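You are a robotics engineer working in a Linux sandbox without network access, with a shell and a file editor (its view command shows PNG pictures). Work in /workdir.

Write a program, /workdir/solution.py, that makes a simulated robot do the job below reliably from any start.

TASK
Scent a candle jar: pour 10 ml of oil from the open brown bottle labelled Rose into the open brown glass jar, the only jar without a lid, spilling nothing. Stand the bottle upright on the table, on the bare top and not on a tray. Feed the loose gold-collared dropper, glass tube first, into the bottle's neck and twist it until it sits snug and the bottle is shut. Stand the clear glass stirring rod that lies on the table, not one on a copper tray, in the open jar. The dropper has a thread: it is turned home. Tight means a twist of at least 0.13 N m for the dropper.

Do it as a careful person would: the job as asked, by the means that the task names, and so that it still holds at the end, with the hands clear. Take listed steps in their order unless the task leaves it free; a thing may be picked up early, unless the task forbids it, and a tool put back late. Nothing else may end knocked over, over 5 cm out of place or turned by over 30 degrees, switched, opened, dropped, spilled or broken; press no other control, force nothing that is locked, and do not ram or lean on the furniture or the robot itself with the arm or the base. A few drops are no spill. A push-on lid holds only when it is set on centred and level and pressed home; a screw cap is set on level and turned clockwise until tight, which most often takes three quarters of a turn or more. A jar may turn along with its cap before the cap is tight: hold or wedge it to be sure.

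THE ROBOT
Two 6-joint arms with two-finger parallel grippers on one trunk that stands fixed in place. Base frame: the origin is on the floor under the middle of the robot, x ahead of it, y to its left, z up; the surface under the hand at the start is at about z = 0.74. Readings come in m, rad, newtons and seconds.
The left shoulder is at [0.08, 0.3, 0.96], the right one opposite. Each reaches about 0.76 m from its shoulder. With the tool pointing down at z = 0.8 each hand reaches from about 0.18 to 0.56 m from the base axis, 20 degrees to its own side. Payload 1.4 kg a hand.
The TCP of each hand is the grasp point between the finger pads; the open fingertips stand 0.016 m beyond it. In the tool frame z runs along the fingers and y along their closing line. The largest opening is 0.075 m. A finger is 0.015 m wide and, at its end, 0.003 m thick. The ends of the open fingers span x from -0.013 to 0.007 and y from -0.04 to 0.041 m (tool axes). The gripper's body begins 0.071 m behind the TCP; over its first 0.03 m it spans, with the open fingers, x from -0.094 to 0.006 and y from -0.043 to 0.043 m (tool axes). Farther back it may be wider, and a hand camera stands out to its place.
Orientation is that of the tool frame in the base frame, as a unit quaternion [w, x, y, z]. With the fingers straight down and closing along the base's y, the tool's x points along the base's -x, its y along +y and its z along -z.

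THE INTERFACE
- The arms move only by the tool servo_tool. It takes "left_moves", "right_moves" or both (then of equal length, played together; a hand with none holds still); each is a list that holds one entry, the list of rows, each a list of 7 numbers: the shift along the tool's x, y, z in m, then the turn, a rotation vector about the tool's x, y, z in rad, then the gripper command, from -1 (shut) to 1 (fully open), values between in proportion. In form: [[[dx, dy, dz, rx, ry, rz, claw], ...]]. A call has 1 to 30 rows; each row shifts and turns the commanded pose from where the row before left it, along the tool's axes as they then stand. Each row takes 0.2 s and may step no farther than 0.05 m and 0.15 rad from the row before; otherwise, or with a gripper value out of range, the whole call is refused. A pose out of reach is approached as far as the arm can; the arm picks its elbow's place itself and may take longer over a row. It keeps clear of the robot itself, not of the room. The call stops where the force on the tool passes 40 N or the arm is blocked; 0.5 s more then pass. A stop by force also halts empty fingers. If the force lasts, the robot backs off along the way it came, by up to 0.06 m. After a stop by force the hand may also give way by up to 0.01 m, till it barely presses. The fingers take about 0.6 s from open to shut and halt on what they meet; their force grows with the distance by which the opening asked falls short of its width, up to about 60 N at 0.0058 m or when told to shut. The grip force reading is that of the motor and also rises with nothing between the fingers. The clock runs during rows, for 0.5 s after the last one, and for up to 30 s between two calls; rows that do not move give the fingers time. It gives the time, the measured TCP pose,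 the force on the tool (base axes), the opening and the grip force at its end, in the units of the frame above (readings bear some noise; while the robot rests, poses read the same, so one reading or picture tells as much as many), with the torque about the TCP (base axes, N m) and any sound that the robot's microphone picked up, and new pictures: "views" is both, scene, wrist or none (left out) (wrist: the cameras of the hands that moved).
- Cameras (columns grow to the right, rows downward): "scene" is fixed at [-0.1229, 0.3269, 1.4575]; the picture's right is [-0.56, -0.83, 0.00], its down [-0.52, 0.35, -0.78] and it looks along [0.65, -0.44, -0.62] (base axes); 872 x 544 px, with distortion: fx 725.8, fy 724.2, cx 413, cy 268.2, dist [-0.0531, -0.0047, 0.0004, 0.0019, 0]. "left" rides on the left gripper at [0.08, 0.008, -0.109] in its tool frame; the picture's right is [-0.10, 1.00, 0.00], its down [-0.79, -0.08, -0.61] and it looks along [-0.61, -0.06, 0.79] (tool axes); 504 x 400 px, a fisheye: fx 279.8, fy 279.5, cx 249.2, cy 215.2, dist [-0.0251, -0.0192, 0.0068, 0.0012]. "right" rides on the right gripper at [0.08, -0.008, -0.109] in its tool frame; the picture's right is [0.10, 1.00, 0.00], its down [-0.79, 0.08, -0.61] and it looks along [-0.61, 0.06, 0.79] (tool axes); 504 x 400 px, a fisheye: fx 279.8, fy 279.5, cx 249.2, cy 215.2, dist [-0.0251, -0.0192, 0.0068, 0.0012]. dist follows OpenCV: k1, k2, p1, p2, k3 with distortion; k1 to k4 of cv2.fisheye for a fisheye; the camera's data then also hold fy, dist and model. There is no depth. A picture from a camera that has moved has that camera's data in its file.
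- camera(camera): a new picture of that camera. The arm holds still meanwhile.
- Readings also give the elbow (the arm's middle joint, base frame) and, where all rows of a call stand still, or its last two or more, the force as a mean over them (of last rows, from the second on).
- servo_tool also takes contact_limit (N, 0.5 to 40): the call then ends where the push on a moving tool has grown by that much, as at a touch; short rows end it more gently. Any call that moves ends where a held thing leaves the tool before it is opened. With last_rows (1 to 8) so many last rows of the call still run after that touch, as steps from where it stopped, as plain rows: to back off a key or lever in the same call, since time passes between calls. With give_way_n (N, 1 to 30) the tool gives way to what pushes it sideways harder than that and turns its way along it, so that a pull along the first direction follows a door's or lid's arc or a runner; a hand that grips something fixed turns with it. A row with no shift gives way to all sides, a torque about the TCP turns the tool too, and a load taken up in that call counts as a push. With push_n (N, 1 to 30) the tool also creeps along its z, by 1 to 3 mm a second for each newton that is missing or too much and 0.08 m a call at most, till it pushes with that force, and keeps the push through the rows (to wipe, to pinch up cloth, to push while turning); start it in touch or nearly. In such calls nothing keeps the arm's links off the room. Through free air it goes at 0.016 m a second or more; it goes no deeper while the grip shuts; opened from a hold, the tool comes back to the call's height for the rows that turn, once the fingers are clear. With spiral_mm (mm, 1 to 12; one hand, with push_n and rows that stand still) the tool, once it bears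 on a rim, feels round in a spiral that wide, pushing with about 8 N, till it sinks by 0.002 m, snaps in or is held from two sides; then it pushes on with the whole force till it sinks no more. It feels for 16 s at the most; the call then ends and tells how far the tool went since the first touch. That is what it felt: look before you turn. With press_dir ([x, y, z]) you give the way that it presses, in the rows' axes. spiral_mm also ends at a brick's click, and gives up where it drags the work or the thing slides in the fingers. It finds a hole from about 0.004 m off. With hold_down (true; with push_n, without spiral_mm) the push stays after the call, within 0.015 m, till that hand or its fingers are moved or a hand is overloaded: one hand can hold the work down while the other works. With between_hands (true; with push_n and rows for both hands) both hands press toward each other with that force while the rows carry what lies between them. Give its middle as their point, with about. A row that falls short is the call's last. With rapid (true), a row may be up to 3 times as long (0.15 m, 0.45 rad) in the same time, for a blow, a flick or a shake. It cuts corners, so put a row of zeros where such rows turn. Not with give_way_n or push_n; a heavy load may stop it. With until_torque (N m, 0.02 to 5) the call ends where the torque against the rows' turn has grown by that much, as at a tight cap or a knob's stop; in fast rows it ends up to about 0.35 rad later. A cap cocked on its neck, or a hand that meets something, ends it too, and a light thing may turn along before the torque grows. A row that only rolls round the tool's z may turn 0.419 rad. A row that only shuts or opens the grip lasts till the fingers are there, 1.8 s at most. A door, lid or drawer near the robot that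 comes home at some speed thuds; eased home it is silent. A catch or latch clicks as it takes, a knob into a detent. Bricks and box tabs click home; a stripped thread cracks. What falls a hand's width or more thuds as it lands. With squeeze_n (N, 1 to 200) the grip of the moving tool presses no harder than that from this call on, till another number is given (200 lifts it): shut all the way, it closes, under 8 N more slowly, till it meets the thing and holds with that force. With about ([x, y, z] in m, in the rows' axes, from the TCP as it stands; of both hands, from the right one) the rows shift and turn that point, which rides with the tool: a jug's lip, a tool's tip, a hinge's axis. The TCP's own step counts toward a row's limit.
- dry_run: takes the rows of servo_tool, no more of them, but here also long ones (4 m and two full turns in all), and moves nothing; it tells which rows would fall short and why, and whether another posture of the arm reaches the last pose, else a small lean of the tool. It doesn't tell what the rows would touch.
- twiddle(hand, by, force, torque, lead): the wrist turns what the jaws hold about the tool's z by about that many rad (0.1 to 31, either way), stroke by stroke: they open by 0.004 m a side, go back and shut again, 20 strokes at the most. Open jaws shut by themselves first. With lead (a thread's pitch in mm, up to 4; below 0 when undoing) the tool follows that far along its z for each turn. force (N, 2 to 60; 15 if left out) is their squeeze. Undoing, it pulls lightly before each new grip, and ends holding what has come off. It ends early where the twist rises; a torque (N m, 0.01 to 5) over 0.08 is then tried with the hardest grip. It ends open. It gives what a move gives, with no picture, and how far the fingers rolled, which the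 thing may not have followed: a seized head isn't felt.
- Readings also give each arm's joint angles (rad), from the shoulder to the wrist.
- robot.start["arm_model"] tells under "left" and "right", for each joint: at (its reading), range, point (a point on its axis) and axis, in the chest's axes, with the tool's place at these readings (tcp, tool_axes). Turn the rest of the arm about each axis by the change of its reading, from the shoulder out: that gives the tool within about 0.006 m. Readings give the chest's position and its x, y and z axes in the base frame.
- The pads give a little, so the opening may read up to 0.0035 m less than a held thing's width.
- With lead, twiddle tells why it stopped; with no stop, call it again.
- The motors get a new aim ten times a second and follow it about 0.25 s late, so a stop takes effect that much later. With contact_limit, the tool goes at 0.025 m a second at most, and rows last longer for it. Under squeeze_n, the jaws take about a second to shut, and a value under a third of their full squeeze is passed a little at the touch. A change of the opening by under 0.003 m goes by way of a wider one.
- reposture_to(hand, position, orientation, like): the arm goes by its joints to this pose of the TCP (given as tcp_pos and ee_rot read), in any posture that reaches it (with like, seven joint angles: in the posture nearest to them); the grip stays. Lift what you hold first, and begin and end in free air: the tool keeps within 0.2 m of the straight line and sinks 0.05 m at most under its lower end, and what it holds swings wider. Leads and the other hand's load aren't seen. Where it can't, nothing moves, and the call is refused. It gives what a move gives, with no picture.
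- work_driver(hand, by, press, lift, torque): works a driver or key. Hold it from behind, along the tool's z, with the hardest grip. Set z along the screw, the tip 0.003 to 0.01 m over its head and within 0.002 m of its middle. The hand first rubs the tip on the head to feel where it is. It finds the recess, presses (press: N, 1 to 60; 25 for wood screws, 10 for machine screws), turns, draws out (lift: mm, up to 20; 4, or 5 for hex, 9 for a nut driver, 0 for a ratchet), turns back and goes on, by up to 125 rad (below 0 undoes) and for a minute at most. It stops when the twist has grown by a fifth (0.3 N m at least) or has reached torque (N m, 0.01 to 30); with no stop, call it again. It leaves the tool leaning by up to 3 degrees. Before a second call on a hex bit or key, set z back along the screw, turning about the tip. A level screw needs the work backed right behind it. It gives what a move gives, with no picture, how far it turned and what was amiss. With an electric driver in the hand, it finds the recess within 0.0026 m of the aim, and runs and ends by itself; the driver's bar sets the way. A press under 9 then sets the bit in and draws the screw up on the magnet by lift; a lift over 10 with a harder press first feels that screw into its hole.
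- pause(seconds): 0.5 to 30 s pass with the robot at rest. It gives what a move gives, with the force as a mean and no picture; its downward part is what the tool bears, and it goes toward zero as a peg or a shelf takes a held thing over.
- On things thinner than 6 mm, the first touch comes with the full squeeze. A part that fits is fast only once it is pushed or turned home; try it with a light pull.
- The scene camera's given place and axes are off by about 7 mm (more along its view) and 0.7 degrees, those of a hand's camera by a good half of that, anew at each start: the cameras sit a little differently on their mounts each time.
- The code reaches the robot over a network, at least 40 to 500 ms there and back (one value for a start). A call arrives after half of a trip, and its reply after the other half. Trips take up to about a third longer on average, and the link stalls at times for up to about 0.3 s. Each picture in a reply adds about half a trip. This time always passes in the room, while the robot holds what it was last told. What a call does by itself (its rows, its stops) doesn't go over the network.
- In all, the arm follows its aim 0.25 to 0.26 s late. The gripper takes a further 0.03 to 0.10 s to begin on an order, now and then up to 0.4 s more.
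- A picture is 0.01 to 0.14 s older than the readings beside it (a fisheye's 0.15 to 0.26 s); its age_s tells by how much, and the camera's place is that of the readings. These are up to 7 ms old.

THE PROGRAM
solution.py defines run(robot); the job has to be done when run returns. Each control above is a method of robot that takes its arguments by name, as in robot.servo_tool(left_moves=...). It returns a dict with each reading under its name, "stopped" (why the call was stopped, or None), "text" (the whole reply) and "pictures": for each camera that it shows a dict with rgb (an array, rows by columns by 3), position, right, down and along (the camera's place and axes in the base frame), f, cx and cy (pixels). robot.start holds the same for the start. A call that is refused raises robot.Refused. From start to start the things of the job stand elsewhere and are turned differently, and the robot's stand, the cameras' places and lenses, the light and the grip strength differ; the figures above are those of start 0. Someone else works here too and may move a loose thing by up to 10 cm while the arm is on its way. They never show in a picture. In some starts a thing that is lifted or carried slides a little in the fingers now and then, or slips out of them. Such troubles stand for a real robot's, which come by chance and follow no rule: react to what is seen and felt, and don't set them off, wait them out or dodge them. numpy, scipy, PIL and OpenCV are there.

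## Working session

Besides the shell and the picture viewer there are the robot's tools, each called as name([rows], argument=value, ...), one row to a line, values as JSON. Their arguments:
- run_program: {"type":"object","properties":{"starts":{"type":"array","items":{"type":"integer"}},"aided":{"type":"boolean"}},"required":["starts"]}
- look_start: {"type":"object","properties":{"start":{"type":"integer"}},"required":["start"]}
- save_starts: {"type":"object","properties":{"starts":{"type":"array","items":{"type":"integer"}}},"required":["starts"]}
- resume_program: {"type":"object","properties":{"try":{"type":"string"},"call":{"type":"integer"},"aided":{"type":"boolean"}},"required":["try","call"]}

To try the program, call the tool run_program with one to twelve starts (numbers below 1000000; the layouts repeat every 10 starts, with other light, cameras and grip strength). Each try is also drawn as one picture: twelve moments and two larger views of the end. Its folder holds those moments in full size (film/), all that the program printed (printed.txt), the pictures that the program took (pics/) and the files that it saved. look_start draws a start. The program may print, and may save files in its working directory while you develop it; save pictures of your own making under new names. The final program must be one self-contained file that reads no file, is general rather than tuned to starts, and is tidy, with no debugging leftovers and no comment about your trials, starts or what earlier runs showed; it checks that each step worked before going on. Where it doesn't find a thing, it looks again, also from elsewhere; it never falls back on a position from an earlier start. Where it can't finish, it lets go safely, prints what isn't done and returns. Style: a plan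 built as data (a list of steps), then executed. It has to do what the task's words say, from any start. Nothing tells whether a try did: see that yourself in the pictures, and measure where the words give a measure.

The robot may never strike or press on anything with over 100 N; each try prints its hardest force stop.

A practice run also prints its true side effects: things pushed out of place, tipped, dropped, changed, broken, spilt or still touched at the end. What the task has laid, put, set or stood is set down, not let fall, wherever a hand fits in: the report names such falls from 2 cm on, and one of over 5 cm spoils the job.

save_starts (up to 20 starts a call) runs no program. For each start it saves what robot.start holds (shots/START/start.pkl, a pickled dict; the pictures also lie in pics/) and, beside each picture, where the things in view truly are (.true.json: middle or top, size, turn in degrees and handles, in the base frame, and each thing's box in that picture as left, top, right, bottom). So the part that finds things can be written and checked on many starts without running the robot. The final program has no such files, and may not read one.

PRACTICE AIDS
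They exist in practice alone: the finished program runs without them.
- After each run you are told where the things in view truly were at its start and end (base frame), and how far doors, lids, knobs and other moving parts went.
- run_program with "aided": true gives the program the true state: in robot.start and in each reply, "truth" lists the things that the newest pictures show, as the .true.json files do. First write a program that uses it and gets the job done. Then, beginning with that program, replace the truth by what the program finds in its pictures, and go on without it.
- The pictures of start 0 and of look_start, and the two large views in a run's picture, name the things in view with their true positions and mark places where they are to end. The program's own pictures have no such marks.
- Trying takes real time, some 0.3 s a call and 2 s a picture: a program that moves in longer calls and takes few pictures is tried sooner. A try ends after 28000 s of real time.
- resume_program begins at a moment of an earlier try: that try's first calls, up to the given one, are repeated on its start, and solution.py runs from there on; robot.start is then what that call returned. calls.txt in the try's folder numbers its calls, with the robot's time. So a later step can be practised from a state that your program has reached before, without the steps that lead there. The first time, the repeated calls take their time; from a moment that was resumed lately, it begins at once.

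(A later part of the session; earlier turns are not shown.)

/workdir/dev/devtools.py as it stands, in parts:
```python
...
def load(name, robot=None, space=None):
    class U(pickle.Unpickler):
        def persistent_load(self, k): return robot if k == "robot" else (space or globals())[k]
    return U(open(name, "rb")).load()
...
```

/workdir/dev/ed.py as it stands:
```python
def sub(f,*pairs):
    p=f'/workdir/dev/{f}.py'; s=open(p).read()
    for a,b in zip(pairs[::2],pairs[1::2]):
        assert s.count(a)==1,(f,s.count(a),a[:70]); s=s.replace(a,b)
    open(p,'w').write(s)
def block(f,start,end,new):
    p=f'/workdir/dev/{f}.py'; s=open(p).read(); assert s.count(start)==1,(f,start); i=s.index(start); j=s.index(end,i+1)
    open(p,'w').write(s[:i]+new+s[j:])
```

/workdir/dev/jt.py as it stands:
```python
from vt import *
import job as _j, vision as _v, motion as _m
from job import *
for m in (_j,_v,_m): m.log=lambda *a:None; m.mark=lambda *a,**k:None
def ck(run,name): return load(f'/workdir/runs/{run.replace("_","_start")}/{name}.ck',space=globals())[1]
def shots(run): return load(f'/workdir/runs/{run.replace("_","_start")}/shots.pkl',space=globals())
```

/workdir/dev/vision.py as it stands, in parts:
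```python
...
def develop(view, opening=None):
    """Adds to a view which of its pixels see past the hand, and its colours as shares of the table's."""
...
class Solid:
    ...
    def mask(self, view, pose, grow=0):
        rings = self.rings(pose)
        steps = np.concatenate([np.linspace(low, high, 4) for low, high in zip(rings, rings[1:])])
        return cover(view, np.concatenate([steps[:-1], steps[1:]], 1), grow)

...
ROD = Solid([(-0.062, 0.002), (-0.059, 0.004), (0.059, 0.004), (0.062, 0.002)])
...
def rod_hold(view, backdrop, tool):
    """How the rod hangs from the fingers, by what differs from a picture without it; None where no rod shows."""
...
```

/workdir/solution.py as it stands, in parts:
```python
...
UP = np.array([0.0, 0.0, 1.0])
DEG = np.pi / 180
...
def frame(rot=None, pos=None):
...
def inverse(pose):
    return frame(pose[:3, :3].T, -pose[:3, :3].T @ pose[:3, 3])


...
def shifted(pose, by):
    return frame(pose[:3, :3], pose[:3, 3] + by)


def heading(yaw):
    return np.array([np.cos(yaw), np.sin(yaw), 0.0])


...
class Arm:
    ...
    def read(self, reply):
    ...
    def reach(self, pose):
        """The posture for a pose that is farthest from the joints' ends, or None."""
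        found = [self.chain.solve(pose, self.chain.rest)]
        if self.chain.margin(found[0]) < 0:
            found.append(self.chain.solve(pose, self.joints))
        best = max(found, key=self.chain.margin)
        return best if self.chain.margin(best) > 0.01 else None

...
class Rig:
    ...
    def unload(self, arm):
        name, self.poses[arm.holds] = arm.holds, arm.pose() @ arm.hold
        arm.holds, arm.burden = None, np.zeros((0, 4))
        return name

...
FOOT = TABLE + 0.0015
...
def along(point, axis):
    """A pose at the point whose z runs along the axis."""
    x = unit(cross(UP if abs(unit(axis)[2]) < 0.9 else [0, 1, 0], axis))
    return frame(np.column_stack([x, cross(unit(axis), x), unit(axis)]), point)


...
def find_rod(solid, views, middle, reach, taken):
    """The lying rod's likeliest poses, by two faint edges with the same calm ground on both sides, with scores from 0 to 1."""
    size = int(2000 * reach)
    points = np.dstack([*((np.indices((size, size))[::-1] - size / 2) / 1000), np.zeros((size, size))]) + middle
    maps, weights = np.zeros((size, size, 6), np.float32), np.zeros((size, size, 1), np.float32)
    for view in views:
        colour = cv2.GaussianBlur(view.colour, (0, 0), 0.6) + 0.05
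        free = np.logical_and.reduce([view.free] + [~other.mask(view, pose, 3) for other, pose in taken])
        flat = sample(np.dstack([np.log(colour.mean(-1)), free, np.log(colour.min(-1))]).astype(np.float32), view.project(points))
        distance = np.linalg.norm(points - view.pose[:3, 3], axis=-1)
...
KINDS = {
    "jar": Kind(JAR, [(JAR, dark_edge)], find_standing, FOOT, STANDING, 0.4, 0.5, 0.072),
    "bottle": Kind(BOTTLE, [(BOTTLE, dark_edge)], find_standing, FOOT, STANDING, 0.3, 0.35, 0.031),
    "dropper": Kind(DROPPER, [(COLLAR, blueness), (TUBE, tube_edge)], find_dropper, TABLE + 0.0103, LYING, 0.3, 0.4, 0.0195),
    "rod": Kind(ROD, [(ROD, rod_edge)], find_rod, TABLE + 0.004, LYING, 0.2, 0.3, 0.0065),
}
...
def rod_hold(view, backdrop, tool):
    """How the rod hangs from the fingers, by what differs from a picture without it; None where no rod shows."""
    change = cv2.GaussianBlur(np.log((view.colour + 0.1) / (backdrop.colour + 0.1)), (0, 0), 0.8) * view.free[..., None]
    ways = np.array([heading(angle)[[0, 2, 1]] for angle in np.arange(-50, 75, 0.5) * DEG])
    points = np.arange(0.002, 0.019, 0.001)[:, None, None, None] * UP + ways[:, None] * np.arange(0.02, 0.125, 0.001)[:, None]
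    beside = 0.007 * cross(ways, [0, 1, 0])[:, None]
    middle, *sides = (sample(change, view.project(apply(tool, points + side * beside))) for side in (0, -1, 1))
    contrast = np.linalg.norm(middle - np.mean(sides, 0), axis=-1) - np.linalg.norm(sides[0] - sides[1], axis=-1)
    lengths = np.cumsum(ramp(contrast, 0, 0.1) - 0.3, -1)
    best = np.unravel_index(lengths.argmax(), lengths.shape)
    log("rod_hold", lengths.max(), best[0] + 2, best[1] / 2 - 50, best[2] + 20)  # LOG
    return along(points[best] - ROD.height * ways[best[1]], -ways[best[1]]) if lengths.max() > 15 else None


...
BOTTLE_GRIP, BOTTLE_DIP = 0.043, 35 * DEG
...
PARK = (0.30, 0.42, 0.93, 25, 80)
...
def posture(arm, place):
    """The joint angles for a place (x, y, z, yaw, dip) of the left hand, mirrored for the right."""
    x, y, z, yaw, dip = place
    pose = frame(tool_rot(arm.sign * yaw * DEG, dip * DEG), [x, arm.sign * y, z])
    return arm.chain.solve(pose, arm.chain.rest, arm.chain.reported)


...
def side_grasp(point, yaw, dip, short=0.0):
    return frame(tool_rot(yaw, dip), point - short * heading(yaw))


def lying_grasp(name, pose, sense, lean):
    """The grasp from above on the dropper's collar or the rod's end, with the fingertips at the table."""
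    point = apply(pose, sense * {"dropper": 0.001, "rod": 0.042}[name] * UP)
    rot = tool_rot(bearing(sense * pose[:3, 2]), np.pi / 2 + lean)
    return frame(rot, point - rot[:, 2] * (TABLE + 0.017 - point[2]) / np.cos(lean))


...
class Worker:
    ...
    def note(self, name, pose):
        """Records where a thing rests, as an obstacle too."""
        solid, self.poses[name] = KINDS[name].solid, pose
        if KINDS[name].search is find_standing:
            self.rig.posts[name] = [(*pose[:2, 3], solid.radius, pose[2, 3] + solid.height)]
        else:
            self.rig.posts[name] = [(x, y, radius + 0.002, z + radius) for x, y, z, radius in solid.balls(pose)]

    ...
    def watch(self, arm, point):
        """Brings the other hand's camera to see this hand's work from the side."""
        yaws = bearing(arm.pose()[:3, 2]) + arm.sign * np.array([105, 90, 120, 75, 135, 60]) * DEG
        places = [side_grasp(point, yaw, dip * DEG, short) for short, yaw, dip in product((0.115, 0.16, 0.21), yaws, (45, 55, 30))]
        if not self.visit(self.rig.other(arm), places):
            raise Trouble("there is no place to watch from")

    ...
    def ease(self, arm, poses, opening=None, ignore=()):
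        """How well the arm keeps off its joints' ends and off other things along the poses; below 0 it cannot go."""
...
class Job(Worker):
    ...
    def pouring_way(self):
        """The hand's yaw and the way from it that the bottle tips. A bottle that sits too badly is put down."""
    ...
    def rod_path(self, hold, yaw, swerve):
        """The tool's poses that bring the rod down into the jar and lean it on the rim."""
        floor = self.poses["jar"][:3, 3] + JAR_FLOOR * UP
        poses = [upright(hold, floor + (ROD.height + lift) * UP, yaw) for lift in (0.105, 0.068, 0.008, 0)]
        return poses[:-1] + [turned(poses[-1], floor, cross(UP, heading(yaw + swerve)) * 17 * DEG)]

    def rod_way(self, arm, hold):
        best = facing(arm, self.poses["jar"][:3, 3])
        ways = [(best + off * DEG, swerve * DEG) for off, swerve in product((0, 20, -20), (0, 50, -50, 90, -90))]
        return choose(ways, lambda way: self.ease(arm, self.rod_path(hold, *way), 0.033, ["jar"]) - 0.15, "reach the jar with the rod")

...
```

View /tmp/m0.png

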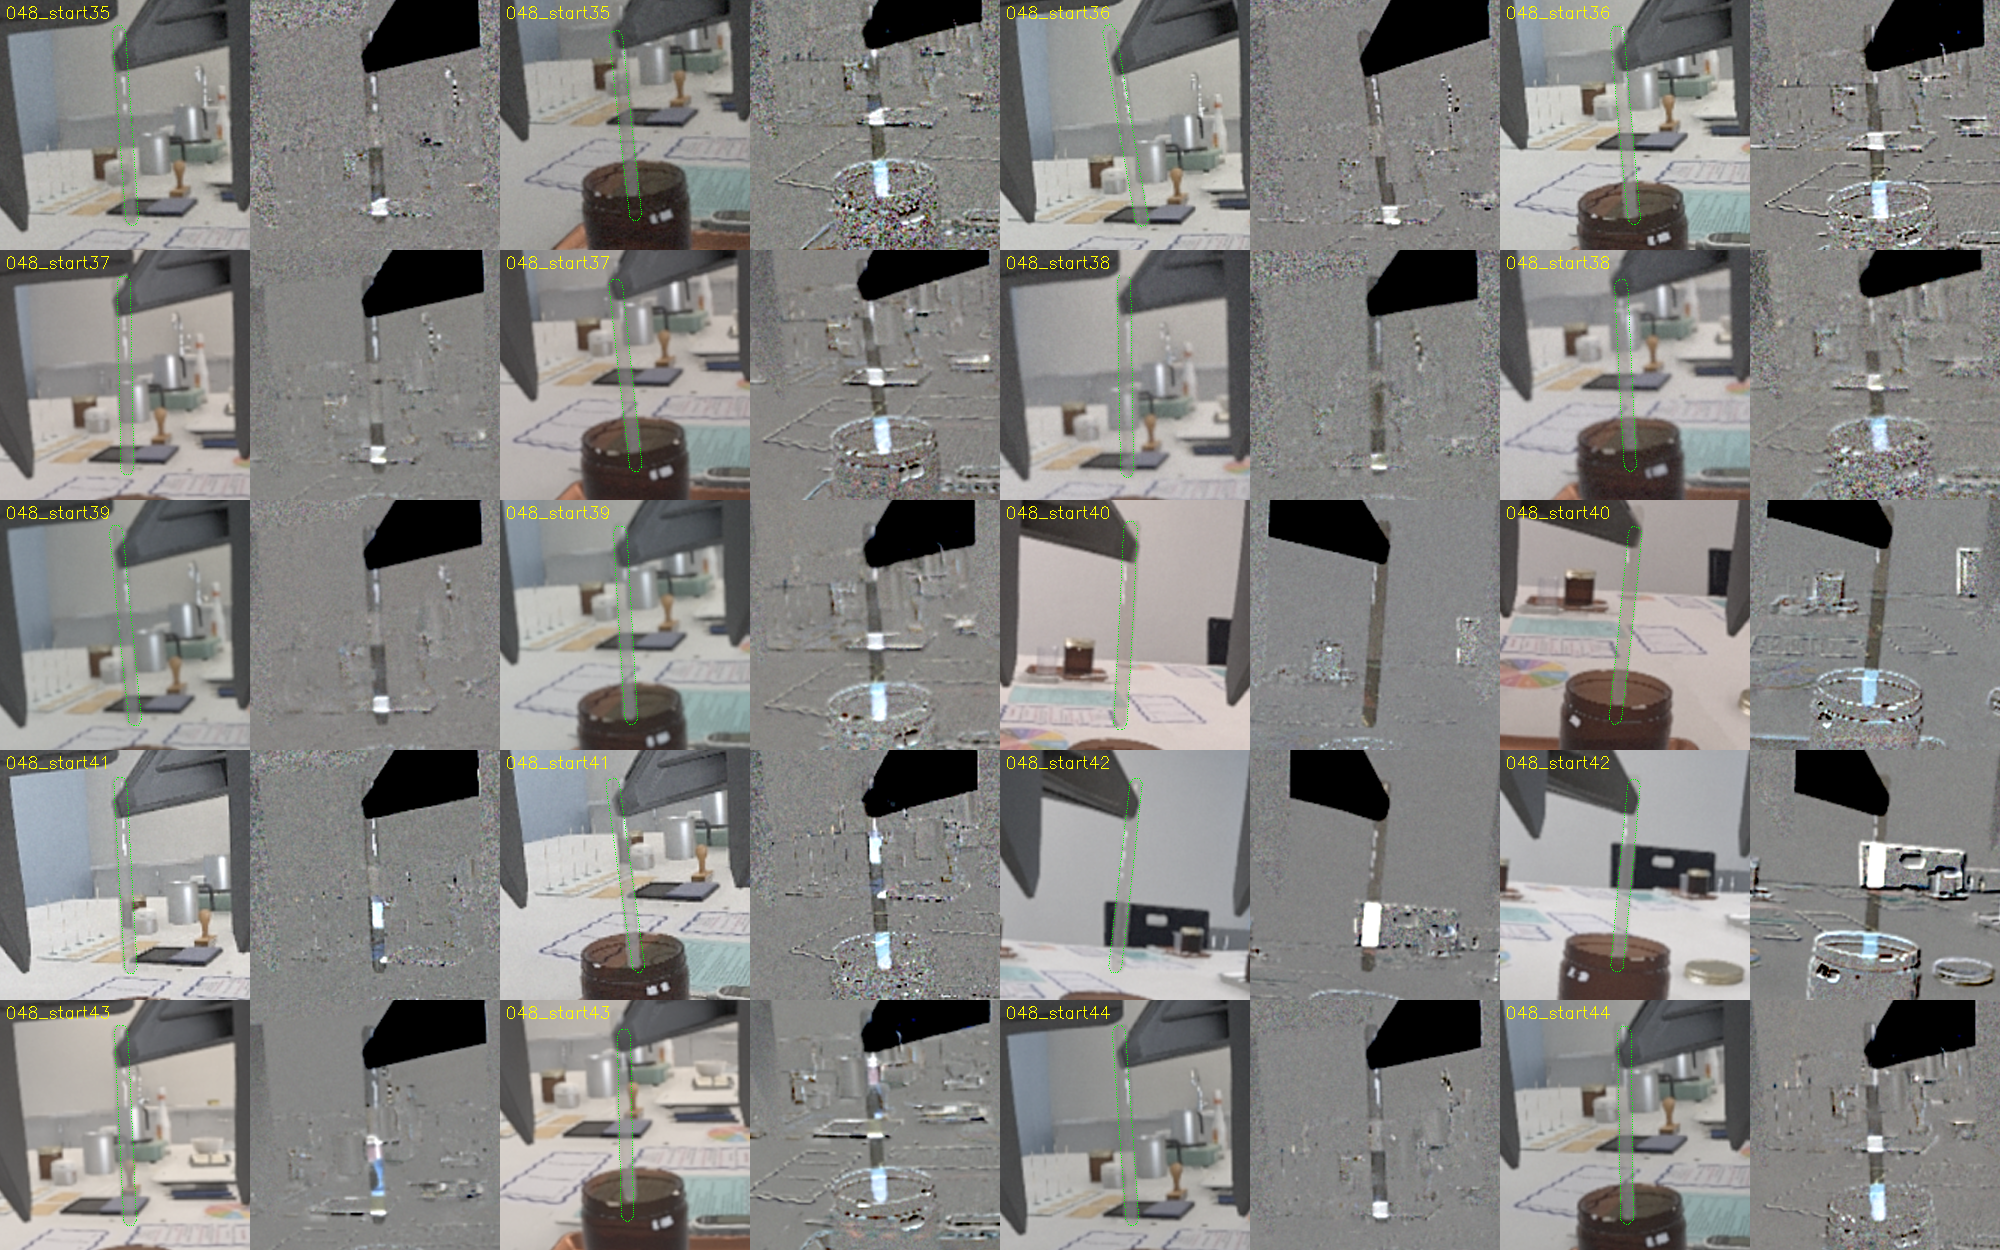

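```bash
cd /workdir/dev; grep -A22 "CHECKPOINT leave_bottle" ../runs/048_start43/log.txt | cut -c1-170; grep -A14 "CHECKPOINT leave_bottle" ../runs/048_start41/log.txt | cut -c1-170; cat > a39.py <<'EOF'
from jt import *
import vision as V
for d in sorted(glob.glob('/workdir/runs/048*')):
    S=load(d+'/shots.pkl',space=globals()); L=[]; V.log=lambda *a:L.append(round(a[1]))
    for k,(tag,v,t,e) in enumerate(S):
        if tag=='rodhold':
            develop(v,e['width']); em=develop(S[k-(3 if S[k-1][0]=='rodhold' else 2)][1],e['width']); h=[h for h in e['hold'].values() if h[0]=='rod'][0]
            H=rod_hold(v,em,h[2]); m=ROD.mask(v,h[2]@H,5); v.colour[m]=em.colour[m]*np.median(v.colour/(em.colour+1e-3)); rod_hold(v,em,h[2])
    print(d[-2:],L)
EOF
OMP_NUM_THREADS=1 python3 a39.py
```

```text
[287/31] CHECKPOINT leave_bottle
[287/31] choose reach the jar with the rod 0.85 (0.5844 0)
[287/31] choose reach the jar with the rod 0.85 (-0.4093 0)
[294/33]   guess rod [ 0.412 -0.101  0.744] 0.5897
[294/33] locate rod [[ 0.173  0.985 -0.01 ] [ 0.416 -0.103  0.745]] 0.9972
[294/33] choose grasp the rod 0.3187 (right -1 0.2094)
[297/34] confirm rod [0.462 0.384 0.162] 0.8636
[302/35] confirm rod [-0.619 -0.425  0.164] 0.5096
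[303/35] picked rod 0.0072 [40.6  1.  20.7] [ 0.161  0.022 -0.463]
[305/35]    stopped stopped in row 10 (right hand): the held thing left the tool; the commanded pose is now the measured one
[306/35] TROUBLE the rod has slipped out of the fingers
[318/37]   guess jar [0.608 0.067 0.741] 0.7273
[318/37]   guess jar [0.598 0.067 0.741] 0.7072
[318/37] locate jar [[-0.    -0.     1.   ] [ 0.607  0.065  0.742]] 0.7759
[319/37] choose reach the jar with the rod 0.85 (0.5884 0)
[319/37] choose reach the jar with the rod 0.85 (-0.4059 0)
[325/39]   guess rod [ 0.391 -0.121  0.744] 0.5168
[325/39] locate rod [[ 0.205  0.979  0.001] [ 0.396 -0.123  0.746]] 0.939
[325/39] choose grasp the rod 0.5832 (right 1 0.2094)
[328/40] confirm rod [0.884 0.457 0.142] 0.9545
[334/41] confirm rod [0.2 2.1 0.4] 0.6415
[335/41] picked rod 0.0072 [38.4  0.3 19.9] [ 0.474 -0.374  0.396]
[337/41] choose reach the jar with the rod 0.85 (0.5884 0)
[285/29] CHECKPOINT leave_bottle
[285/29] choose reach the jar with the rod 0.85 (0.8003 0.8727)
[285/29] choose reach the jar with the rod 0.85 (0.1462 0)
[292/31]   guess rod [ 0.387 -0.046  0.744] 0.6069
[292/31] locate rod [[ 0.532  0.847 -0.01 ] [ 0.379 -0.057  0.745]] 0.9972
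[292/31] choose grasp the rod 1 (left 1 0.2094)
[297/32] confirm rod [-0.013  1.027 -0.042] 0.236
[297/32] TROUBLE the rod is not where it was
[307/34]   guess jar [0.55  0.2   0.741] 0.6558
[307/34]   guess jar [0.54  0.2   0.741] 0.5986
[307/34] locate jar [[-0.    -0.     1.   ] [ 0.546  0.202  0.741]] 0.8432
[308/34] choose reach the jar with the rod 0.85 (0.8017 0.8727)
[308/34] choose reach the jar with the rod 0.85 (0.1494 0)
[314/36]   guess rod [ 0.342 -0.116  0.744] 0.5155
[314/36] locate rod [[ 0.529  0.848  0.006] [ 0.345 -0.12   0.745]] 0.9593
35 [34, 1, 53, 5]
36 [44, 1, 55, 9]
37 [25, 2, 55, 10]
38 [46, 6, 42, 9]
39 [47, 0, 57, 11]
40 [60, 0, 59, 7]
41 [41, 0, 52, 7]
42 [57, 0, 55, 18]
43 [46, 3, 48, 9]
44 [51, 0, 59, 8]
```

```bash
cd /workdir/dev; cat > /tmp/p.py <<'EOF'
import sys; sys.path.insert(0,'/workdir/dev')
from ed import *
sub('vision','if lengths.max() > 15 else','if lengths.max() > 11 else',
"""The lying rod's likeliest poses, by two faint edges with the same calm ground on both sides, with scores from 0 to 1.""","""The lying rod's likeliest pose, by two faint edges with the same calm ground on both sides, with a score from 0 to 1.""")
EOF
python3 /tmp/p.py; cat build.py; python3 build.py --final base survey motion vision job; wc -l ../solution.py; sed -n 1,392p ../solution.py
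cat > unused.py <<'EOF'
import ast,re,collections
s=open('/workdir/solution.py').read(); t=ast.parse(s)
loads=collections.Counter([n.id for n in ast.walk(t) if isinstance(n,ast.Name) and isinstance(n.ctx,ast.Load)]+[n.attr for n in ast.walk(t) if isinstance(n,ast.Attribute) and isinstance(n.ctx,ast.Load)])
defs=[n.name for n in ast.walk(t) if isinstance(n,(ast.FunctionDef,ast.ClassDef))]+[n.id for n in ast.walk(t) if isinstance(n,ast.Name) and isinstance(n.ctx,ast.Store)]+[n.attr for n in ast.walk(t) if isinstance(n,ast.Attribute) and isinstance(n.ctx,ast.Store)]+[(a.asname or a.name) for n in ast.walk(t) if isinstance(n,(ast.Import,ast.ImportFrom)) for a in n.names]
print('unused',sorted({d for d in defs if not loads[d]}))
import builtins
args={a.arg for n in ast.walk(t) if isinstance(n,ast.arguments) for a in n.args+[x for x in (n.vararg,n.kwarg) if x]}
print('undefined',sorted({n.id for n in ast.walk(t) if isinstance(n,ast.Name)}-set(defs)-args-set(dir(builtins))))
for f in ast.walk(t):
    if isinstance(f,ast.FunctionDef):
        L={n.id for n in ast.walk(f) if isinstance(n,ast.Name) and isinstance(n.ctx,ast.Load)}
        u=({n.id for n in ast.walk(f) if isinstance(n,ast.Name) and isinstance(n.ctx,ast.Store)}|{a.arg for a in f.args.args})-L-{'_','self'}
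        if u: print(f.name,u)
print('comments',[l for l in s.split('\n') if '#' in l]); print('longest',sorted(map(len,s.split('\n')))[-12:]); print(re.findall(r'.*(?:truth|open\(|print\().*',s))
EOF
python3 unused.py
```

```text
import sys
args=[a for a in sys.argv[1:] if a!='--final']; final='--final' in sys.argv
out=[]
for f in args:
    out.append(''.join(l for l in open(f'/workdir/dev/{f}.py') if '# DEV' not in l and not (final and '# LOG' in l)).strip('\n'))
open('/workdir/solution.py','w').write('\n\n\n'.join(out)+'\n')
1775 ../solution.py
from collections import namedtuple
from contextlib import suppress
from itertools import product

import cv2
import numpy as np
from scipy.optimize import least_squares
from scipy.spatial.transform import Rotation

UP = np.array([0.0, 0.0, 1.0])
DEG = np.pi / 180
TABLE = 0.74
SIDES = ("left", "right")


def unit(v):
    v = np.asarray(v, float)
    return v / np.linalg.norm(v, axis=-1, keepdims=True)


def turn(vec):
    return cv2.Rodrigues(np.asarray(vec, float))[0]


def turn_vec(rot):
    return cv2.Rodrigues(np.ascontiguousarray(rot))[0].ravel()


def cross(a, b):
    a, b = np.asarray(a), np.asarray(b)
    return a[..., [1, 2, 0]] * b[..., [2, 0, 1]] - a[..., [2, 0, 1]] * b[..., [1, 2, 0]]


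def frame(rot=None, pos=None):
    out = np.eye(4)
    if rot is not None:
        out[:3, :3] = rot
    if pos is not None:
        out[:3, 3] = pos
    return out


def inverse(pose):
    return frame(pose[:3, :3].T, -pose[:3, :3].T @ pose[:3, 3])


def apply(pose, points):
    return np.asarray(points, float) @ pose[:3, :3].T + pose[:3, 3]


def shifted(pose, by):
    return frame(pose[:3, :3], pose[:3, 3] + by)


def heading(yaw):
    return np.array([np.cos(yaw), np.sin(yaw), 0.0])


def bearing(way):
    return np.arctan2(way[1], way[0])


def tool_rot(yaw, dip):
    """Tool axes for fingers that point along `yaw`, `dip` below the horizon, and close level."""
    z = heading(yaw) * np.cos(dip) - UP * np.sin(dip)
    y = heading(yaw + np.pi / 2)
    return np.column_stack([cross(y, z), y, z])


class View:
    """A picture with its lens and its pose."""

    def __init__(self, picture):
        self.rgb = np.asarray(picture["rgb"], np.uint8)
        self.focal = np.array([picture["f"], picture.get("fy", picture["f"])])
        self.centre = np.array([picture["cx"], picture["cy"]])
        self.fisheye = picture.get("model") == "fisheye"
        self.dist = np.asarray(picture.get("dist", np.zeros(5)), float)
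        u, _, vt = np.linalg.svd(np.column_stack([picture[k] for k in ("right", "down", "along")]))
        self.pose = frame(u @ vt, picture["position"])

    def distort(self, xy):
        k1, k2, p1, p2, k3 = self.dist
        x, y = xy[..., 0], xy[..., 1]
        r2 = np.minimum(x * x + y * y, 2.0)
        gain = 1 + r2 * (k1 + r2 * (k2 + r2 * k3))
        return np.stack([x * gain + 2 * p1 * x * y + p2 * (r2 + 2 * x * x),
                         y * gain + 2 * p2 * x * y + p1 * (r2 + 2 * y * y)], -1)

    def bend(self, angle):
        k1, k2, k3, k4 = self.dist
        a2 = angle * angle
        return angle * (1 + a2 * (k1 + a2 * (k2 + a2 * (k3 + a2 * k4))))

    def pixels(self, local):
        if self.fisheye:
            radius = np.hypot(local[..., 0], local[..., 1]) + 1e-12
            flat = local[..., :2] * (self.bend(np.arctan2(radius, local[..., 2])) / radius)[..., None]
        else:
            flat = self.distort(local[..., :2] / np.maximum(local[..., 2:], 1e-3))
        return flat * self.focal + self.centre

    def project(self, points, pose=None):
        return self.pixels(apply(inverse(self.pose if pose is None else pose), points))

    def local_rays(self, pixels):
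        flat = (np.asarray(pixels, float) - self.centre) / self.focal
        if self.fisheye:
            radius = np.linalg.norm(flat, axis=-1, keepdims=True) + 1e-12
            angle = radius.copy()
            for _ in range(10):
                angle += radius - self.bend(angle)
            return np.concatenate([flat / radius * np.sin(angle), np.cos(angle)], -1)
        xy = flat.copy()
        for _ in range(8):
            xy += flat - self.distort(xy)
        return unit(np.concatenate([xy, np.ones_like(xy[..., :1])], -1))

    def rays(self, pixels):
        return self.local_rays(pixels) @ self.pose[:3, :3].T

    def on_level(self, pixels, z):
        rays = self.rays(pixels)
        return self.pose[:3, 3] + rays * ((z - self.pose[2, 3]) / np.minimum(rays[..., 2:], -1e-3))


class Chain:
    """One arm's kinematics: as its motors report it, and as it truly stands."""

    OFFSET, SAG, MOUNT, BASE, LINKS = slice(0, 6), slice(6, 12), slice(12, 18), slice(18, 24), slice(24, 28)
    USUAL = np.r_[np.zeros(6), np.array([0, 0.045, 0, 0.4, 0.25, 0]) * DEG, np.zeros(16)]
    SPREAD = np.r_[np.array([1, 1, 1, 4, 2, 2.5, 0.01, 0.02, 0.05, 0.25, 0.2, 0.01]) * DEG,
                   [0.35 * DEG] * 3, [0.0035] * 3, np.array([0.25, 0.7, 0.01]) * DEG, [0.002, 0.002, 0.005],
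                   [0.0015] * 4]
    BACKLASH = np.array([0.15, 0.05, 0.02, 0.02, 0.04, 0.05]) * DEG
    MASSES = np.array([0.1, 1.47, 0.98, 0.47, 0.4, 0.6])
    STRAIGHTEST = 0.55

    def __init__(self, model, chest):
        self.live = [i for i, axis in enumerate(model["axis"]) if np.any(axis)]
        self.axes = unit(np.array(model["axis"])[self.live]) @ chest[:3, :3].T
        self.points = apply(chest, np.array(model["point"])[self.live])
        self.rest = np.array(model["at"])[self.live]
        self.low, self.high = np.array(model["range"])[self.live].T
        self.low[2] = self.STRAIGHTEST
        u, _, vt = np.linalg.svd(np.array(model["tool_axes"]).T)
        self.tool = chest @ frame(u @ vt, model["tcp"])
        self.errors = self.USUAL.copy()

    def reported(self, joints):
        """The tool's pose, and each joint's point and axis, by the motors' reckoning."""
        rot, pos, points, axes = np.eye(3), np.zeros(3), [], []
        for axis, point, angle in zip(self.axes, self.points, joints - self.rest):
            points.append(rot @ point + pos)
            axes.append(rot @ axis)
            rot = rot @ turn(axis * angle)
            pos = points[-1] - rot @ point
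        return frame(rot, pos) @ self.tool, np.array(points), np.array(axes)

    def load(self, joints):
        tool, points, axes = self.reported(joints)
        centres = (points + np.vstack([points[1:], apply(tool, [-0.044, 0, -0.05])])) / 2
        beyond = np.cumsum(self.MASSES[::-1])[::-1, None]
        moment = np.cumsum((centres * self.MASSES[:, None])[::-1], 0)[::-1] - beyond * points
        return np.sum(axes * cross(moment, -9.81 * UP), 1)

    def actual(self, joints, play=0.0):
        """Like `reported`, with the errors that the survey has found."""
        errors = self.errors
        tool, points, axes = self.reported(joints + errors[self.OFFSET] + errors[self.SAG] * self.load(joints) + play)
        lean = turn(errors[self.BASE][:3])
        base = frame(lean, points[0] - lean @ points[0] + errors[self.BASE][3:])
        tool = shifted(tool, errors[self.LINKS] @ unit(np.diff(points[1:], axis=0)))
        return base @ tool, apply(base, points), axes @ lean.T

    def solve(self, goal, seed, forward=None):
        """Joint angles that bring the tool to the pose, or None."""
        joints, before = np.array(seed, float), np.inf
        for count in range(40):
            pose, points, axes = (forward or self.actual)(joints)
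            miss = np.r_[goal[:3, 3] - pose[:3, 3], 0.2 * turn_vec(goal[:3, :3] @ pose[:3, :3].T)]
            size = np.linalg.norm(miss)
            if size < 5e-5:
                return joints
            if count > 8 and size > 0.98 * before:
                break
            jac = np.vstack([cross(axes, pose[:3, 3] - points).T, 0.2 * axes.T])
            step = np.linalg.solve(jac.T @ jac + 1e-5 * np.eye(6), jac.T @ miss)
            joints = np.clip(joints + step * min(1.0, 0.4 / np.abs(step).max()), self.low - 0.1, self.high + 0.1)
            before = size
        return None

    def margin(self, joints):
        return -1.0 if joints is None else float(np.minimum(joints - self.low, self.high - joints).min())


class Plan:
    """A picture redrawn as seen straight from above, at the height of the table."""

    PITCH = 0.0015
    CORNER = np.array([0.1, -0.7])
    SHAPE = (560, 930)
    GRID = np.dstack([*(np.indices(SHAPE) * PITCH + CORNER[:, None, None]), np.full(SHAPE, TABLE)])

    def __init__(self, view):
        self.view, self.pose = view, view.pose.copy()
        grey = cv2.cvtColor(view.rgb, cv2.COLOR_RGB2GRAY).astype(np.float32)
        dark = (cv2.blur(grey, (3, 3)) < 0.5 * np.percentile(grey, 75)).astype(np.uint8)
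        dark = cv2.dilate(cv2.morphologyEx(dark, cv2.MORPH_OPEN, np.ones((9, 9))), np.ones((5, 5)))
        pixels = view.project(self.GRID).astype(np.float32)
        flat = cv2.remap(np.log(grey + 20), pixels, None, cv2.INTER_LINEAR, borderMode=cv2.BORDER_REPLICATE)
        seen = cv2.remap(1 - dark, pixels, None, cv2.INTER_NEAREST)
        seen &= np.sum((self.GRID - self.pose[:3, 3]) ** 2, -1) < 0.0032 * view.focal[0] * (self.pose[2, 3] - TABLE)
        self.detail = cv2.GaussianBlur(flat, (0, 0), 0.9) - cv2.GaussianBlur(flat, (0, 0), 4)
        self.usable = cv2.erode(seen, np.ones((21, 21)), borderValue=0) & (cv2.blur(abs(self.detail), (15, 15)) > 0.01)

    def rays(self, cells):
        points = np.c_[cells[:, ::-1] * self.PITCH + self.CORNER, np.full(len(cells), TABLE)]
        return unit(apply(inverse(self.pose), points))

    @staticmethod
    def track(first, second, cells, half, reach):
        """Where patches of the first drawing lie in the second."""
        found, edge = [], half + reach
        for x, y in cells.astype(int):
            window = second[max(y - edge, 0):y + edge + 1, max(x - edge, 0):x + edge + 1]
            if min(window.shape) <= 2 * edge:
                continue
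            score = cv2.matchTemplate(window, first[y - half:y + half + 1, x - half:x + half + 1], cv2.TM_CCOEFF_NORMED)
            _, best, _, (i, j) = cv2.minMaxLoc(score)
            if best < 0.65 or min(i, j) == 0 or max(i, j) == 2 * reach:
                continue
            s = score[j - 1:j + 2, i - 1:i + 2].astype(float)
            mixed = (s[2, 2] + s[0, 0] - s[0, 2] - s[2, 0]) / 4
            curve = np.array([[s[1, 2] + s[1, 0] - 2 * best, mixed], [mixed, s[2, 1] + s[0, 1] - 2 * best]])
            if np.linalg.eigvalsh(curve)[1] < -0.02:
                fine = np.linalg.solve(curve, [s[1, 0] - s[1, 2], s[0, 1] - s[2, 1]]) / 2
                found.append([[x, y], fine + [x + i - reach, y + j - reach]])
        return np.array(found, float).reshape(-1, 2, 2).transpose(1, 0, 2)

    def match(self, other):
        """Pairs of rays, one of each camera, that meet the same spots of the table; or None."""
        cells = cv2.goodFeaturesToTrack(np.tanh(20 * self.detail), 150, 0.01, 8, mask=self.usable & other.usable, blockSize=9)
        if cells is None:
            return None
        warp = np.eye(3)
        for half, reach, slack in ((13, 34, 1.5), (10, 4, 0.5)):
            second = cv2.warpPerspective(other.detail, warp, self.SHAPE[::-1], flags=cv2.INTER_CUBIC | cv2.WARP_INVERSE_MAP)
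            here, there = self.track(self.detail, second, cells[:, 0], half, reach)
            if len(here) < 16:
                return None
            there = cv2.perspectiveTransform(there[None].copy(), warp)[0]
            warp, good = cv2.findHomography(here.copy(), there, cv2.RANSAC, slack)
            if warp is None or good.sum() < 16:
                return None
        good = good.ravel() > 0
        return (self.rays(here[good]), other.rays(there[good])) if good.mean() > 0.4 else None


class Survey:
    """Finds the errors of both arms and all cameras from the flat print that the pictures share."""

    PLAY = np.array([0.08, 0.05, 0.05, 0.08, 0.08, 0.08]) * DEG
    SCENE = np.r_[[0.7 * DEG] * 3, [0.008] * 3]
    PRINT = TABLE + 0.0005

    def __init__(self, chains, mounts):
        self.chains, self.given_mounts = chains, mounts
        self.views, self.plans, self.pairs, self.tips = [], [], [], {}

    def mount(self, side):
        error = self.chains[side].errors[Chain.MOUNT]
        return self.given_mounts[side] @ frame(turn(error[:3]), error[3:])

    def place(self, view):
        """Sets the view's pose, and how that changes with the arm's errors and with its own."""
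        if view.side is None:
            view.pose = frame(turn(view.own[:3]) @ view.given[:3, :3], view.given[:3, 3] + view.own[3:])
            view.change = np.hstack([np.zeros((6, len(Chain.USUAL))), np.eye(6)])
            return
        chain = self.chains[view.side]
        view.tool, points, axes = chain.actual(view.joints, view.play + view.own)
        view.pose = view.tool @ self.mount(view.side)
        rot, pos, zero = view.pose[:3, :3], view.pose[:3, 3], np.zeros((3, 3))
        joints = np.vstack([axes.T, cross(axes, pos - points).T])
        base = np.block([[np.eye(3), zero], [cross(np.eye(3), pos - points[0]).T, np.eye(3)]])
        links = np.vstack([np.zeros((3, 4)), unit(np.diff(points[1:], axis=0)).T])
        mount = np.block([[rot, zero], [zero, rot]])
        view.change = np.hstack([joints, joints * chain.load(view.joints), mount, base, links, joints])

    def view(self, picture, side=None, joints=None, play=0.0):
        view = View(picture)
        view.side, view.given, view.own, view.play = side, view.pose, np.zeros(6), play
        if side:
            chain = self.chains[side]
            exact = chain.solve(view.given @ inverse(self.given_mounts[side]), joints, chain.reported)
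            view.joints = joints if exact is None else exact
        self.place(view)
        return view

    def add(self, *views):
        """Ties the views to earlier ones and fits all errors anew."""
        found = []
        for view in views:
            plan = Plan(view)
            shared = np.array([cv2.countNonZero(plan.usable & other.usable) for other in self.plans])
            ranked = {side: [k for k in np.argsort(-shared) if self.views[k].side == side] for side in (*SIDES, None)}
            for index in [k for side, ks in ranked.items() for k in ks[:3 if side == view.side else 2]]:
                rays = plan.match(self.plans[index]) if shared[index] > 1000 else None
                if rays is not None:
                    found.append((len(self.views), index, *rays))
            self.views.append(view)
            self.plans.append(plan)
        for pair in sorted(found, key=lambda pair: -len(pair[2])):
            self.tie(pair)

    def tie(self, pair):
        """Keeps a pair of views' matches if they agree with all that is known."""
        state, before = self.state(), self.refine()
        self.pairs.append(pair)
        for scale in (100, 100, 3, 0.5, 0.3):
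            after = self.refine(scale)
        if after - before > 35 + 0.5 * len(pair[2]):
            self.pairs.pop()
            self.restore(state)

    def tied(self, side):
        """How many of this hand's views are tied to others."""
        return len({k for pair in self.pairs for k in pair[:2] if self.views[k].side == side})

    def state(self):
        return np.concatenate([self.chains[s].errors - Chain.USUAL for s in SIDES] + [v.own for v in self.views])

    def restore(self, state):
        count = 2 * len(Chain.USUAL)
        for side, errors in zip(SIDES, state[:count].reshape(2, -1)):
            self.chains[side].errors = Chain.USUAL + errors
        for view, own in zip(self.views, state[count:].reshape(-1, 6)):
            view.own = own
            self.place(view)

    def footprints(self, view, rays):
        """Where rays meet the table, how that changes with the camera's pose, and a pixel's size there."""
        rays = rays @ view.pose[:3, :3].T
        reach = rays * ((self.PRINT - view.pose[2, 3]) / rays[:, 2:])
        slide = np.eye(3)[:2] - (rays[:, :2] / rays[:, 2:])[..., None] * UP
        swing = cross(np.eye(3), reach[:, None]).transpose(0, 2, 1)
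        size = np.linalg.norm(reach, axis=1) / np.sqrt(abs(rays[:, 2])) / view.focal[0]
        return (view.pose[:3, 3] + reach)[:, :2], np.concatenate([slide @ swing, slide], -1), size

    def refine(self, newest_scale=0.3):
        """One robust Gauss-Newton step; gives the misfit before it."""
        count = len(Chain.USUAL)
        arm_slots = {"left": np.arange(count), "right": count + np.arange(count), None: np.arange(count)}
        spread = np.concatenate([Chain.SPREAD] * 2 + [self.PLAY if v.side else self.SCENE for v in self.views])
        state = self.state()
        normal, slope, misfit = np.diag(spread ** -2.0), state / spread ** 2, np.sum((state / spread) ** 2)
        change = np.zeros((6 * len(self.views), len(state)))
        for i, view in enumerate(self.views):
            change[6 * i:6 * i + 6, np.r_[arm_slots[view.side], 2 * count + 6 * i + np.arange(6)]] = view.change
        pose_normal, pose_slope = np.zeros((len(change), len(change))), np.zeros(len(change))
        for (i, j, first, second), scale in zip(self.pairs, [0.3] * (len(self.pairs) - 1) + [newest_scale]):
            ends = [self.footprints(self.views[k], rays) for k, rays in ((i, first), (j, second))]
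            miss, size = ends[0][0] - ends[1][0], np.hypot(ends[0][2], ends[1][2])
            jac = np.concatenate([ends[0][1], -ends[1][1]], -1)
            for column, k, end in zip((5, 11), (i, j), ends):
                jac[..., column] -= miss * ((end[2] / size) ** 2 / (self.views[k].pose[2, 3] - TABLE))[:, None]
            pixels = np.linalg.norm(miss, axis=1) / size
            weight = 1 / (0.3 * size * np.sqrt(1 + (pixels / scale) ** 2))
            misfit += np.sum(np.log1p((pixels / 0.3) ** 2))
            jac, slots = (jac * weight[:, None, None]).reshape(-1, 12), np.r_[6 * i:6 * i + 6, 6 * j:6 * j + 6]
            pose_normal[np.ix_(slots, slots)] += jac.T @ jac
            pose_slope[slots] += jac.T @ (miss * weight[:, None]).ravel()
        normal += change.T @ pose_normal @ change
        slope += change.T @ pose_slope
        for side, (view, points, pixels) in self.tips.items():
            mount, slots = self.mount(side), arm_slots[side][Chain.MOUNT]
            at = view.project(points, mount).ravel()
            jac = np.array([view.project(points, mount @ frame(turn(d[:3]), d[3:])).ravel() - at for d in np.eye(6) * 1e-4]).T / 1e-4
            normal[np.ix_(slots, slots)] += jac.T @ jac / 0.5 ** 2
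            slope[slots] += jac.T @ (at - pixels.ravel()) / 0.5 ** 2
            misfit += np.sum((at - pixels.ravel()) ** 2) / 0.5 ** 2
        self.restore(state - np.linalg.solve(normal, slope))
        return misfit


WIDE = 0.075
TRUNK = (-9.83, 0.0, 10.0, 0.865)


class Trouble(Exception):
    """A step has not worked."""
unused ['_', 'force', 'run']
undefined ['refusal', 'trouble']
find_dropper {'taken', 'solid'}
find_rod {'solid'}
comments []
longest [132, 132, 133, 134, 135, 136, 139, 141, 144, 146, 146, 165]
['            print(f"While trying to {step.goal}: {trouble}.")', '            print("Not done: " + "; ".join(step.goal for step in PLAN[number:]) + ".")', '    print("The job is done.")']
```

```bash
cd /workdir/dev; awk 'length>128 {print FILENAME": "$0}' ../solution.py | cut -c17-; cat > a40.py <<'EOF'
from jt import *
from multiprocessing import Pool
def one(d):
    dx,dy=d; J=ck('048_39','pour'); off=np.array([dx,dy,0]); out=f'{dx} {dy}:'
    J.note('jar',frame(None,np.array([0.548,0.095,FOOT])+off)); J.rig.posts.pop('rod',None); J.rig.posts.pop('dropper',None)
    J.stand_bottle=lambda:None
    try: out+=' pour %s'%np.round(np.array(J.pouring_way())/DEG)
    except Trouble: out+=' NO POUR'
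    J.rig.unload(J.left); b=np.array([0.466,0.11,FOOT])+off; J.note('bottle',frame(None,b)); n=0
    for yaw in np.arange(-130,70,10)*DEG:
        g=side_grasp(b+BOTTLE_GRIP*UP,yaw,BOTTLE_DIP,0.006); n+=J.ease(J.left,[shifted(g,0.025*UP-0.05*heading(yaw)),g],0.057,['bottle'])>0.1
    out+=f' grasps {n}'; J.rig.posts.pop('bottle')
    lying=along(KINDS['rod'].rest*UP,[1,0,0]); J.rig.play=lambda *a,**k:None; J.rig.undo_drift=lambda a:None
    for arm in J.arms:
        for a in J.arms: a.aim=a.joints=posture(a,PARK)
        H=inverse(lying_grasp('rod',lying,1,12*DEG))@lying
        try:
            w=J.rod_way(arm,H); out+=f' {arm.side} rod'; p=J.rod_path(H,*w)[0]; arm.aim=arm.joints=arm.reach(p); J.watch(arm,J.poses['jar'][:3,3]+0.16*UP); out+='+watch'
            out+='+back' if arm.reach(p@frame(None,-0.1*UP)) is not None else ' NOBACK'
        except Trouble: out+=f' {arm.side} NO'
    return out
with Pool(2) as P:
    for o in P.imap(one,list(product((-0.06,0,0.06,0.1),(-0.16,-0.11,0,0.11,0.16)))): print(o)
EOF
OMP_NUM_THREADS=1 timeout 570 python3 -u a40.py
```

```text
            jac = np.array([view.project(points, mount @ frame(turn(d[:3]), d[3:])).ravel() - at for d in np.eye(6) * 1e-4]).T / 1e-4
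        self.send("reposture_to", hand=arm.side, position=pose[:3, 3].tolist(), orientation=orientation.tolist(), like=arm.angles.tolist())
            spans = [apart(arm.chain.reported(fine[arm][-1])[0], arm.chain.reported(end)[0]) for arm, end in zip(paths, postures)]
        detours = [[], [raised((arm.aim + goal) / 2, 0.06)]] + [[raised(arm.aim, h), raised(goal, h)] for h in (0.06, 0.12, 0.2)]
    return ramp(green / blue, 1.25, 1.6) * ramp(red / green, 1.6, 1.45) * ramp(red / green, 1.05, 1.15) * ramp(green, 0.25, 0.35)
        keep = (sample(clear, pixels + 2.5 * outward) > 0.9) & (sample(view.free.astype(np.float32), pixels - 2 * outward) > 0.9)
    seen = sum(sample(np.dstack([layer(view) * view.free, view.free]).astype(np.float32), view.project(points)) for view in views)
    golden = pooled(views, gold, spots[:, None] + patch)[0].mean(1) - pooled(views, gold, spots[:, None] + 4.5 * patch)[0].mean(1)
        flat = sample(np.dstack([np.log(colour.mean(-1)), free, np.log(colour.min(-1))]).astype(np.float32), view.project(points))
        weight = (cv2.erode(flat[..., 1], np.ones((7, 7))) * ramp(distance, 0.42, 0.22) * (points[..., 0] < FARTHEST))[..., None]
        score = np.minimum(np.roll(rise, -4, 0), -np.roll(rise, 4, 0)) - dark - 0.4 * (np.roll(stir, 13, 0) + np.roll(stir, -13, 0))
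    return [side_grasp(foot + (height + 0.002) * UP, across(foot) + off * DEG, 20 * DEG, 0.006) for off in np.linspace(35, -37, 16)]
        places = [side_grasp(point, yaw, dip * DEG, short) for short, yaw, dip in product((0.115, 0.16, 0.21), yaws, (45, 55, 30))]
            self.locate(name, [view for spot in spots for view in self.peer(arm, spot, swerves[1] / 2, 0.29)], WORK_MIDDLE, 0.36)
        place = choose(places, lambda place: min(self.ease_down(arm, place @ inverse(arm.hold), name), merit(place)), f"lay the {name} down")
        yaw = choose(yaws, lambda yaw: self.ease(arm, [shifted(grasp(yaw), back(yaw)), grasp(yaw)], 0.057, ["bottle", "dropper"][:1 + self.fed]), "grasp the bottle")
        return min(self.ease(self.left, [steadying_grasp(spot)], 0.057, ignore), self.ease(self.right, twisting_grasps(spot)[::5], 0.035, ignore))
            return min(self.ease(arm, [shifted(tool, 0.11 * UP), tool, tool @ frame(None, -0.05 * UP)], 0.057), self.workable(place[0]))
        spot, yaw = choose([(spot, facing(arm, spot) - off * DEG) for spot in spots for off in (15, 50)], merit, "stand the bottle on bare table")
        self.note("bottle", frame(None, np.r_[apply(self.left.pose() @ self.left.hold, height * UP)[:2], self.poses["bottle"][2, 3]]))
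        return choose(ways, lambda way: self.ease(arm, self.rod_path(hold, *way), 0.033, ["jar"]) - 0.15, "reach the jar with the rod")
        if not self.holder("rod") and "rod" in self.poses and np.linalg.norm((self.poses["rod"][:3, 3] - jar)[:2]) < 0.06 and self.rod_stands():
-0.06 -0.16: pour [-80. -40.] grasps 13 left rod+watch+back right rod+watch+back
-0.06 -0.11: pour [-76. -40.] grasps 14 left rod+watch+back right rod+watch+back
-0.06 0: pour [-66. -40.] grasps 15 left rod+watch+back right rod+watch+back
-0.06 0.11: pour [-53. -40.] grasps 16 left rod+watch+back right rod+watch+back
-0.06 0.16: pour [-46. -40.] grasps 15 left rod+watch+back right rod+watch+back
0 -0.16: pour [-77. -50.] grasps 13 left rod+watch+back right rod+watch+back
0 -0.11: pour [-73. -40.] grasps 14 left rod+watch+back right rod+watch+back
0 0: pour [-63. -40.] grasps 15 left rod+watch+back right rod+watch+back
0 0.11: pour [-51. -40.] grasps 16 left rod+watch+back right rod+watch+back
0 0.16: pour [-45. -40.] grasps 15 left rod+watch+back right rod+watch+back
0.06 -0.16: NO POUR grasps 12 left rod+watch+back right rod+watch+back
0.06 -0.11: pour [-60. -60.] grasps 13 left rod+watch+back right rod+watch+back
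0.06 0: pour [-61. -40.] grasps 15 left rod+watch+back right rod+watch+back
0.06 0.11: pour [-50. -40.] grasps 16 left rod+watch+back right rod+watch+back
0.06 0.16: pour [-45. -40.] grasps 15 left rod+watch+back right NO
0.1 -0.16: NO POUR grasps 12 left rod+watch+back right rod+watch+back
0.1 -0.11: NO POUR grasps 13 left rod+watch+back right rod+watch+back
0.1 0: pour [-59. -50.] grasps 15 left rod+watch+back right rod+watch+back
0.1 0.11: pour [-59. -40.] grasps 15 left rod+watch+back right NO
0.1 0.16: pour [-54. -40.] grasps 15 left rod+watch+back right NO
```

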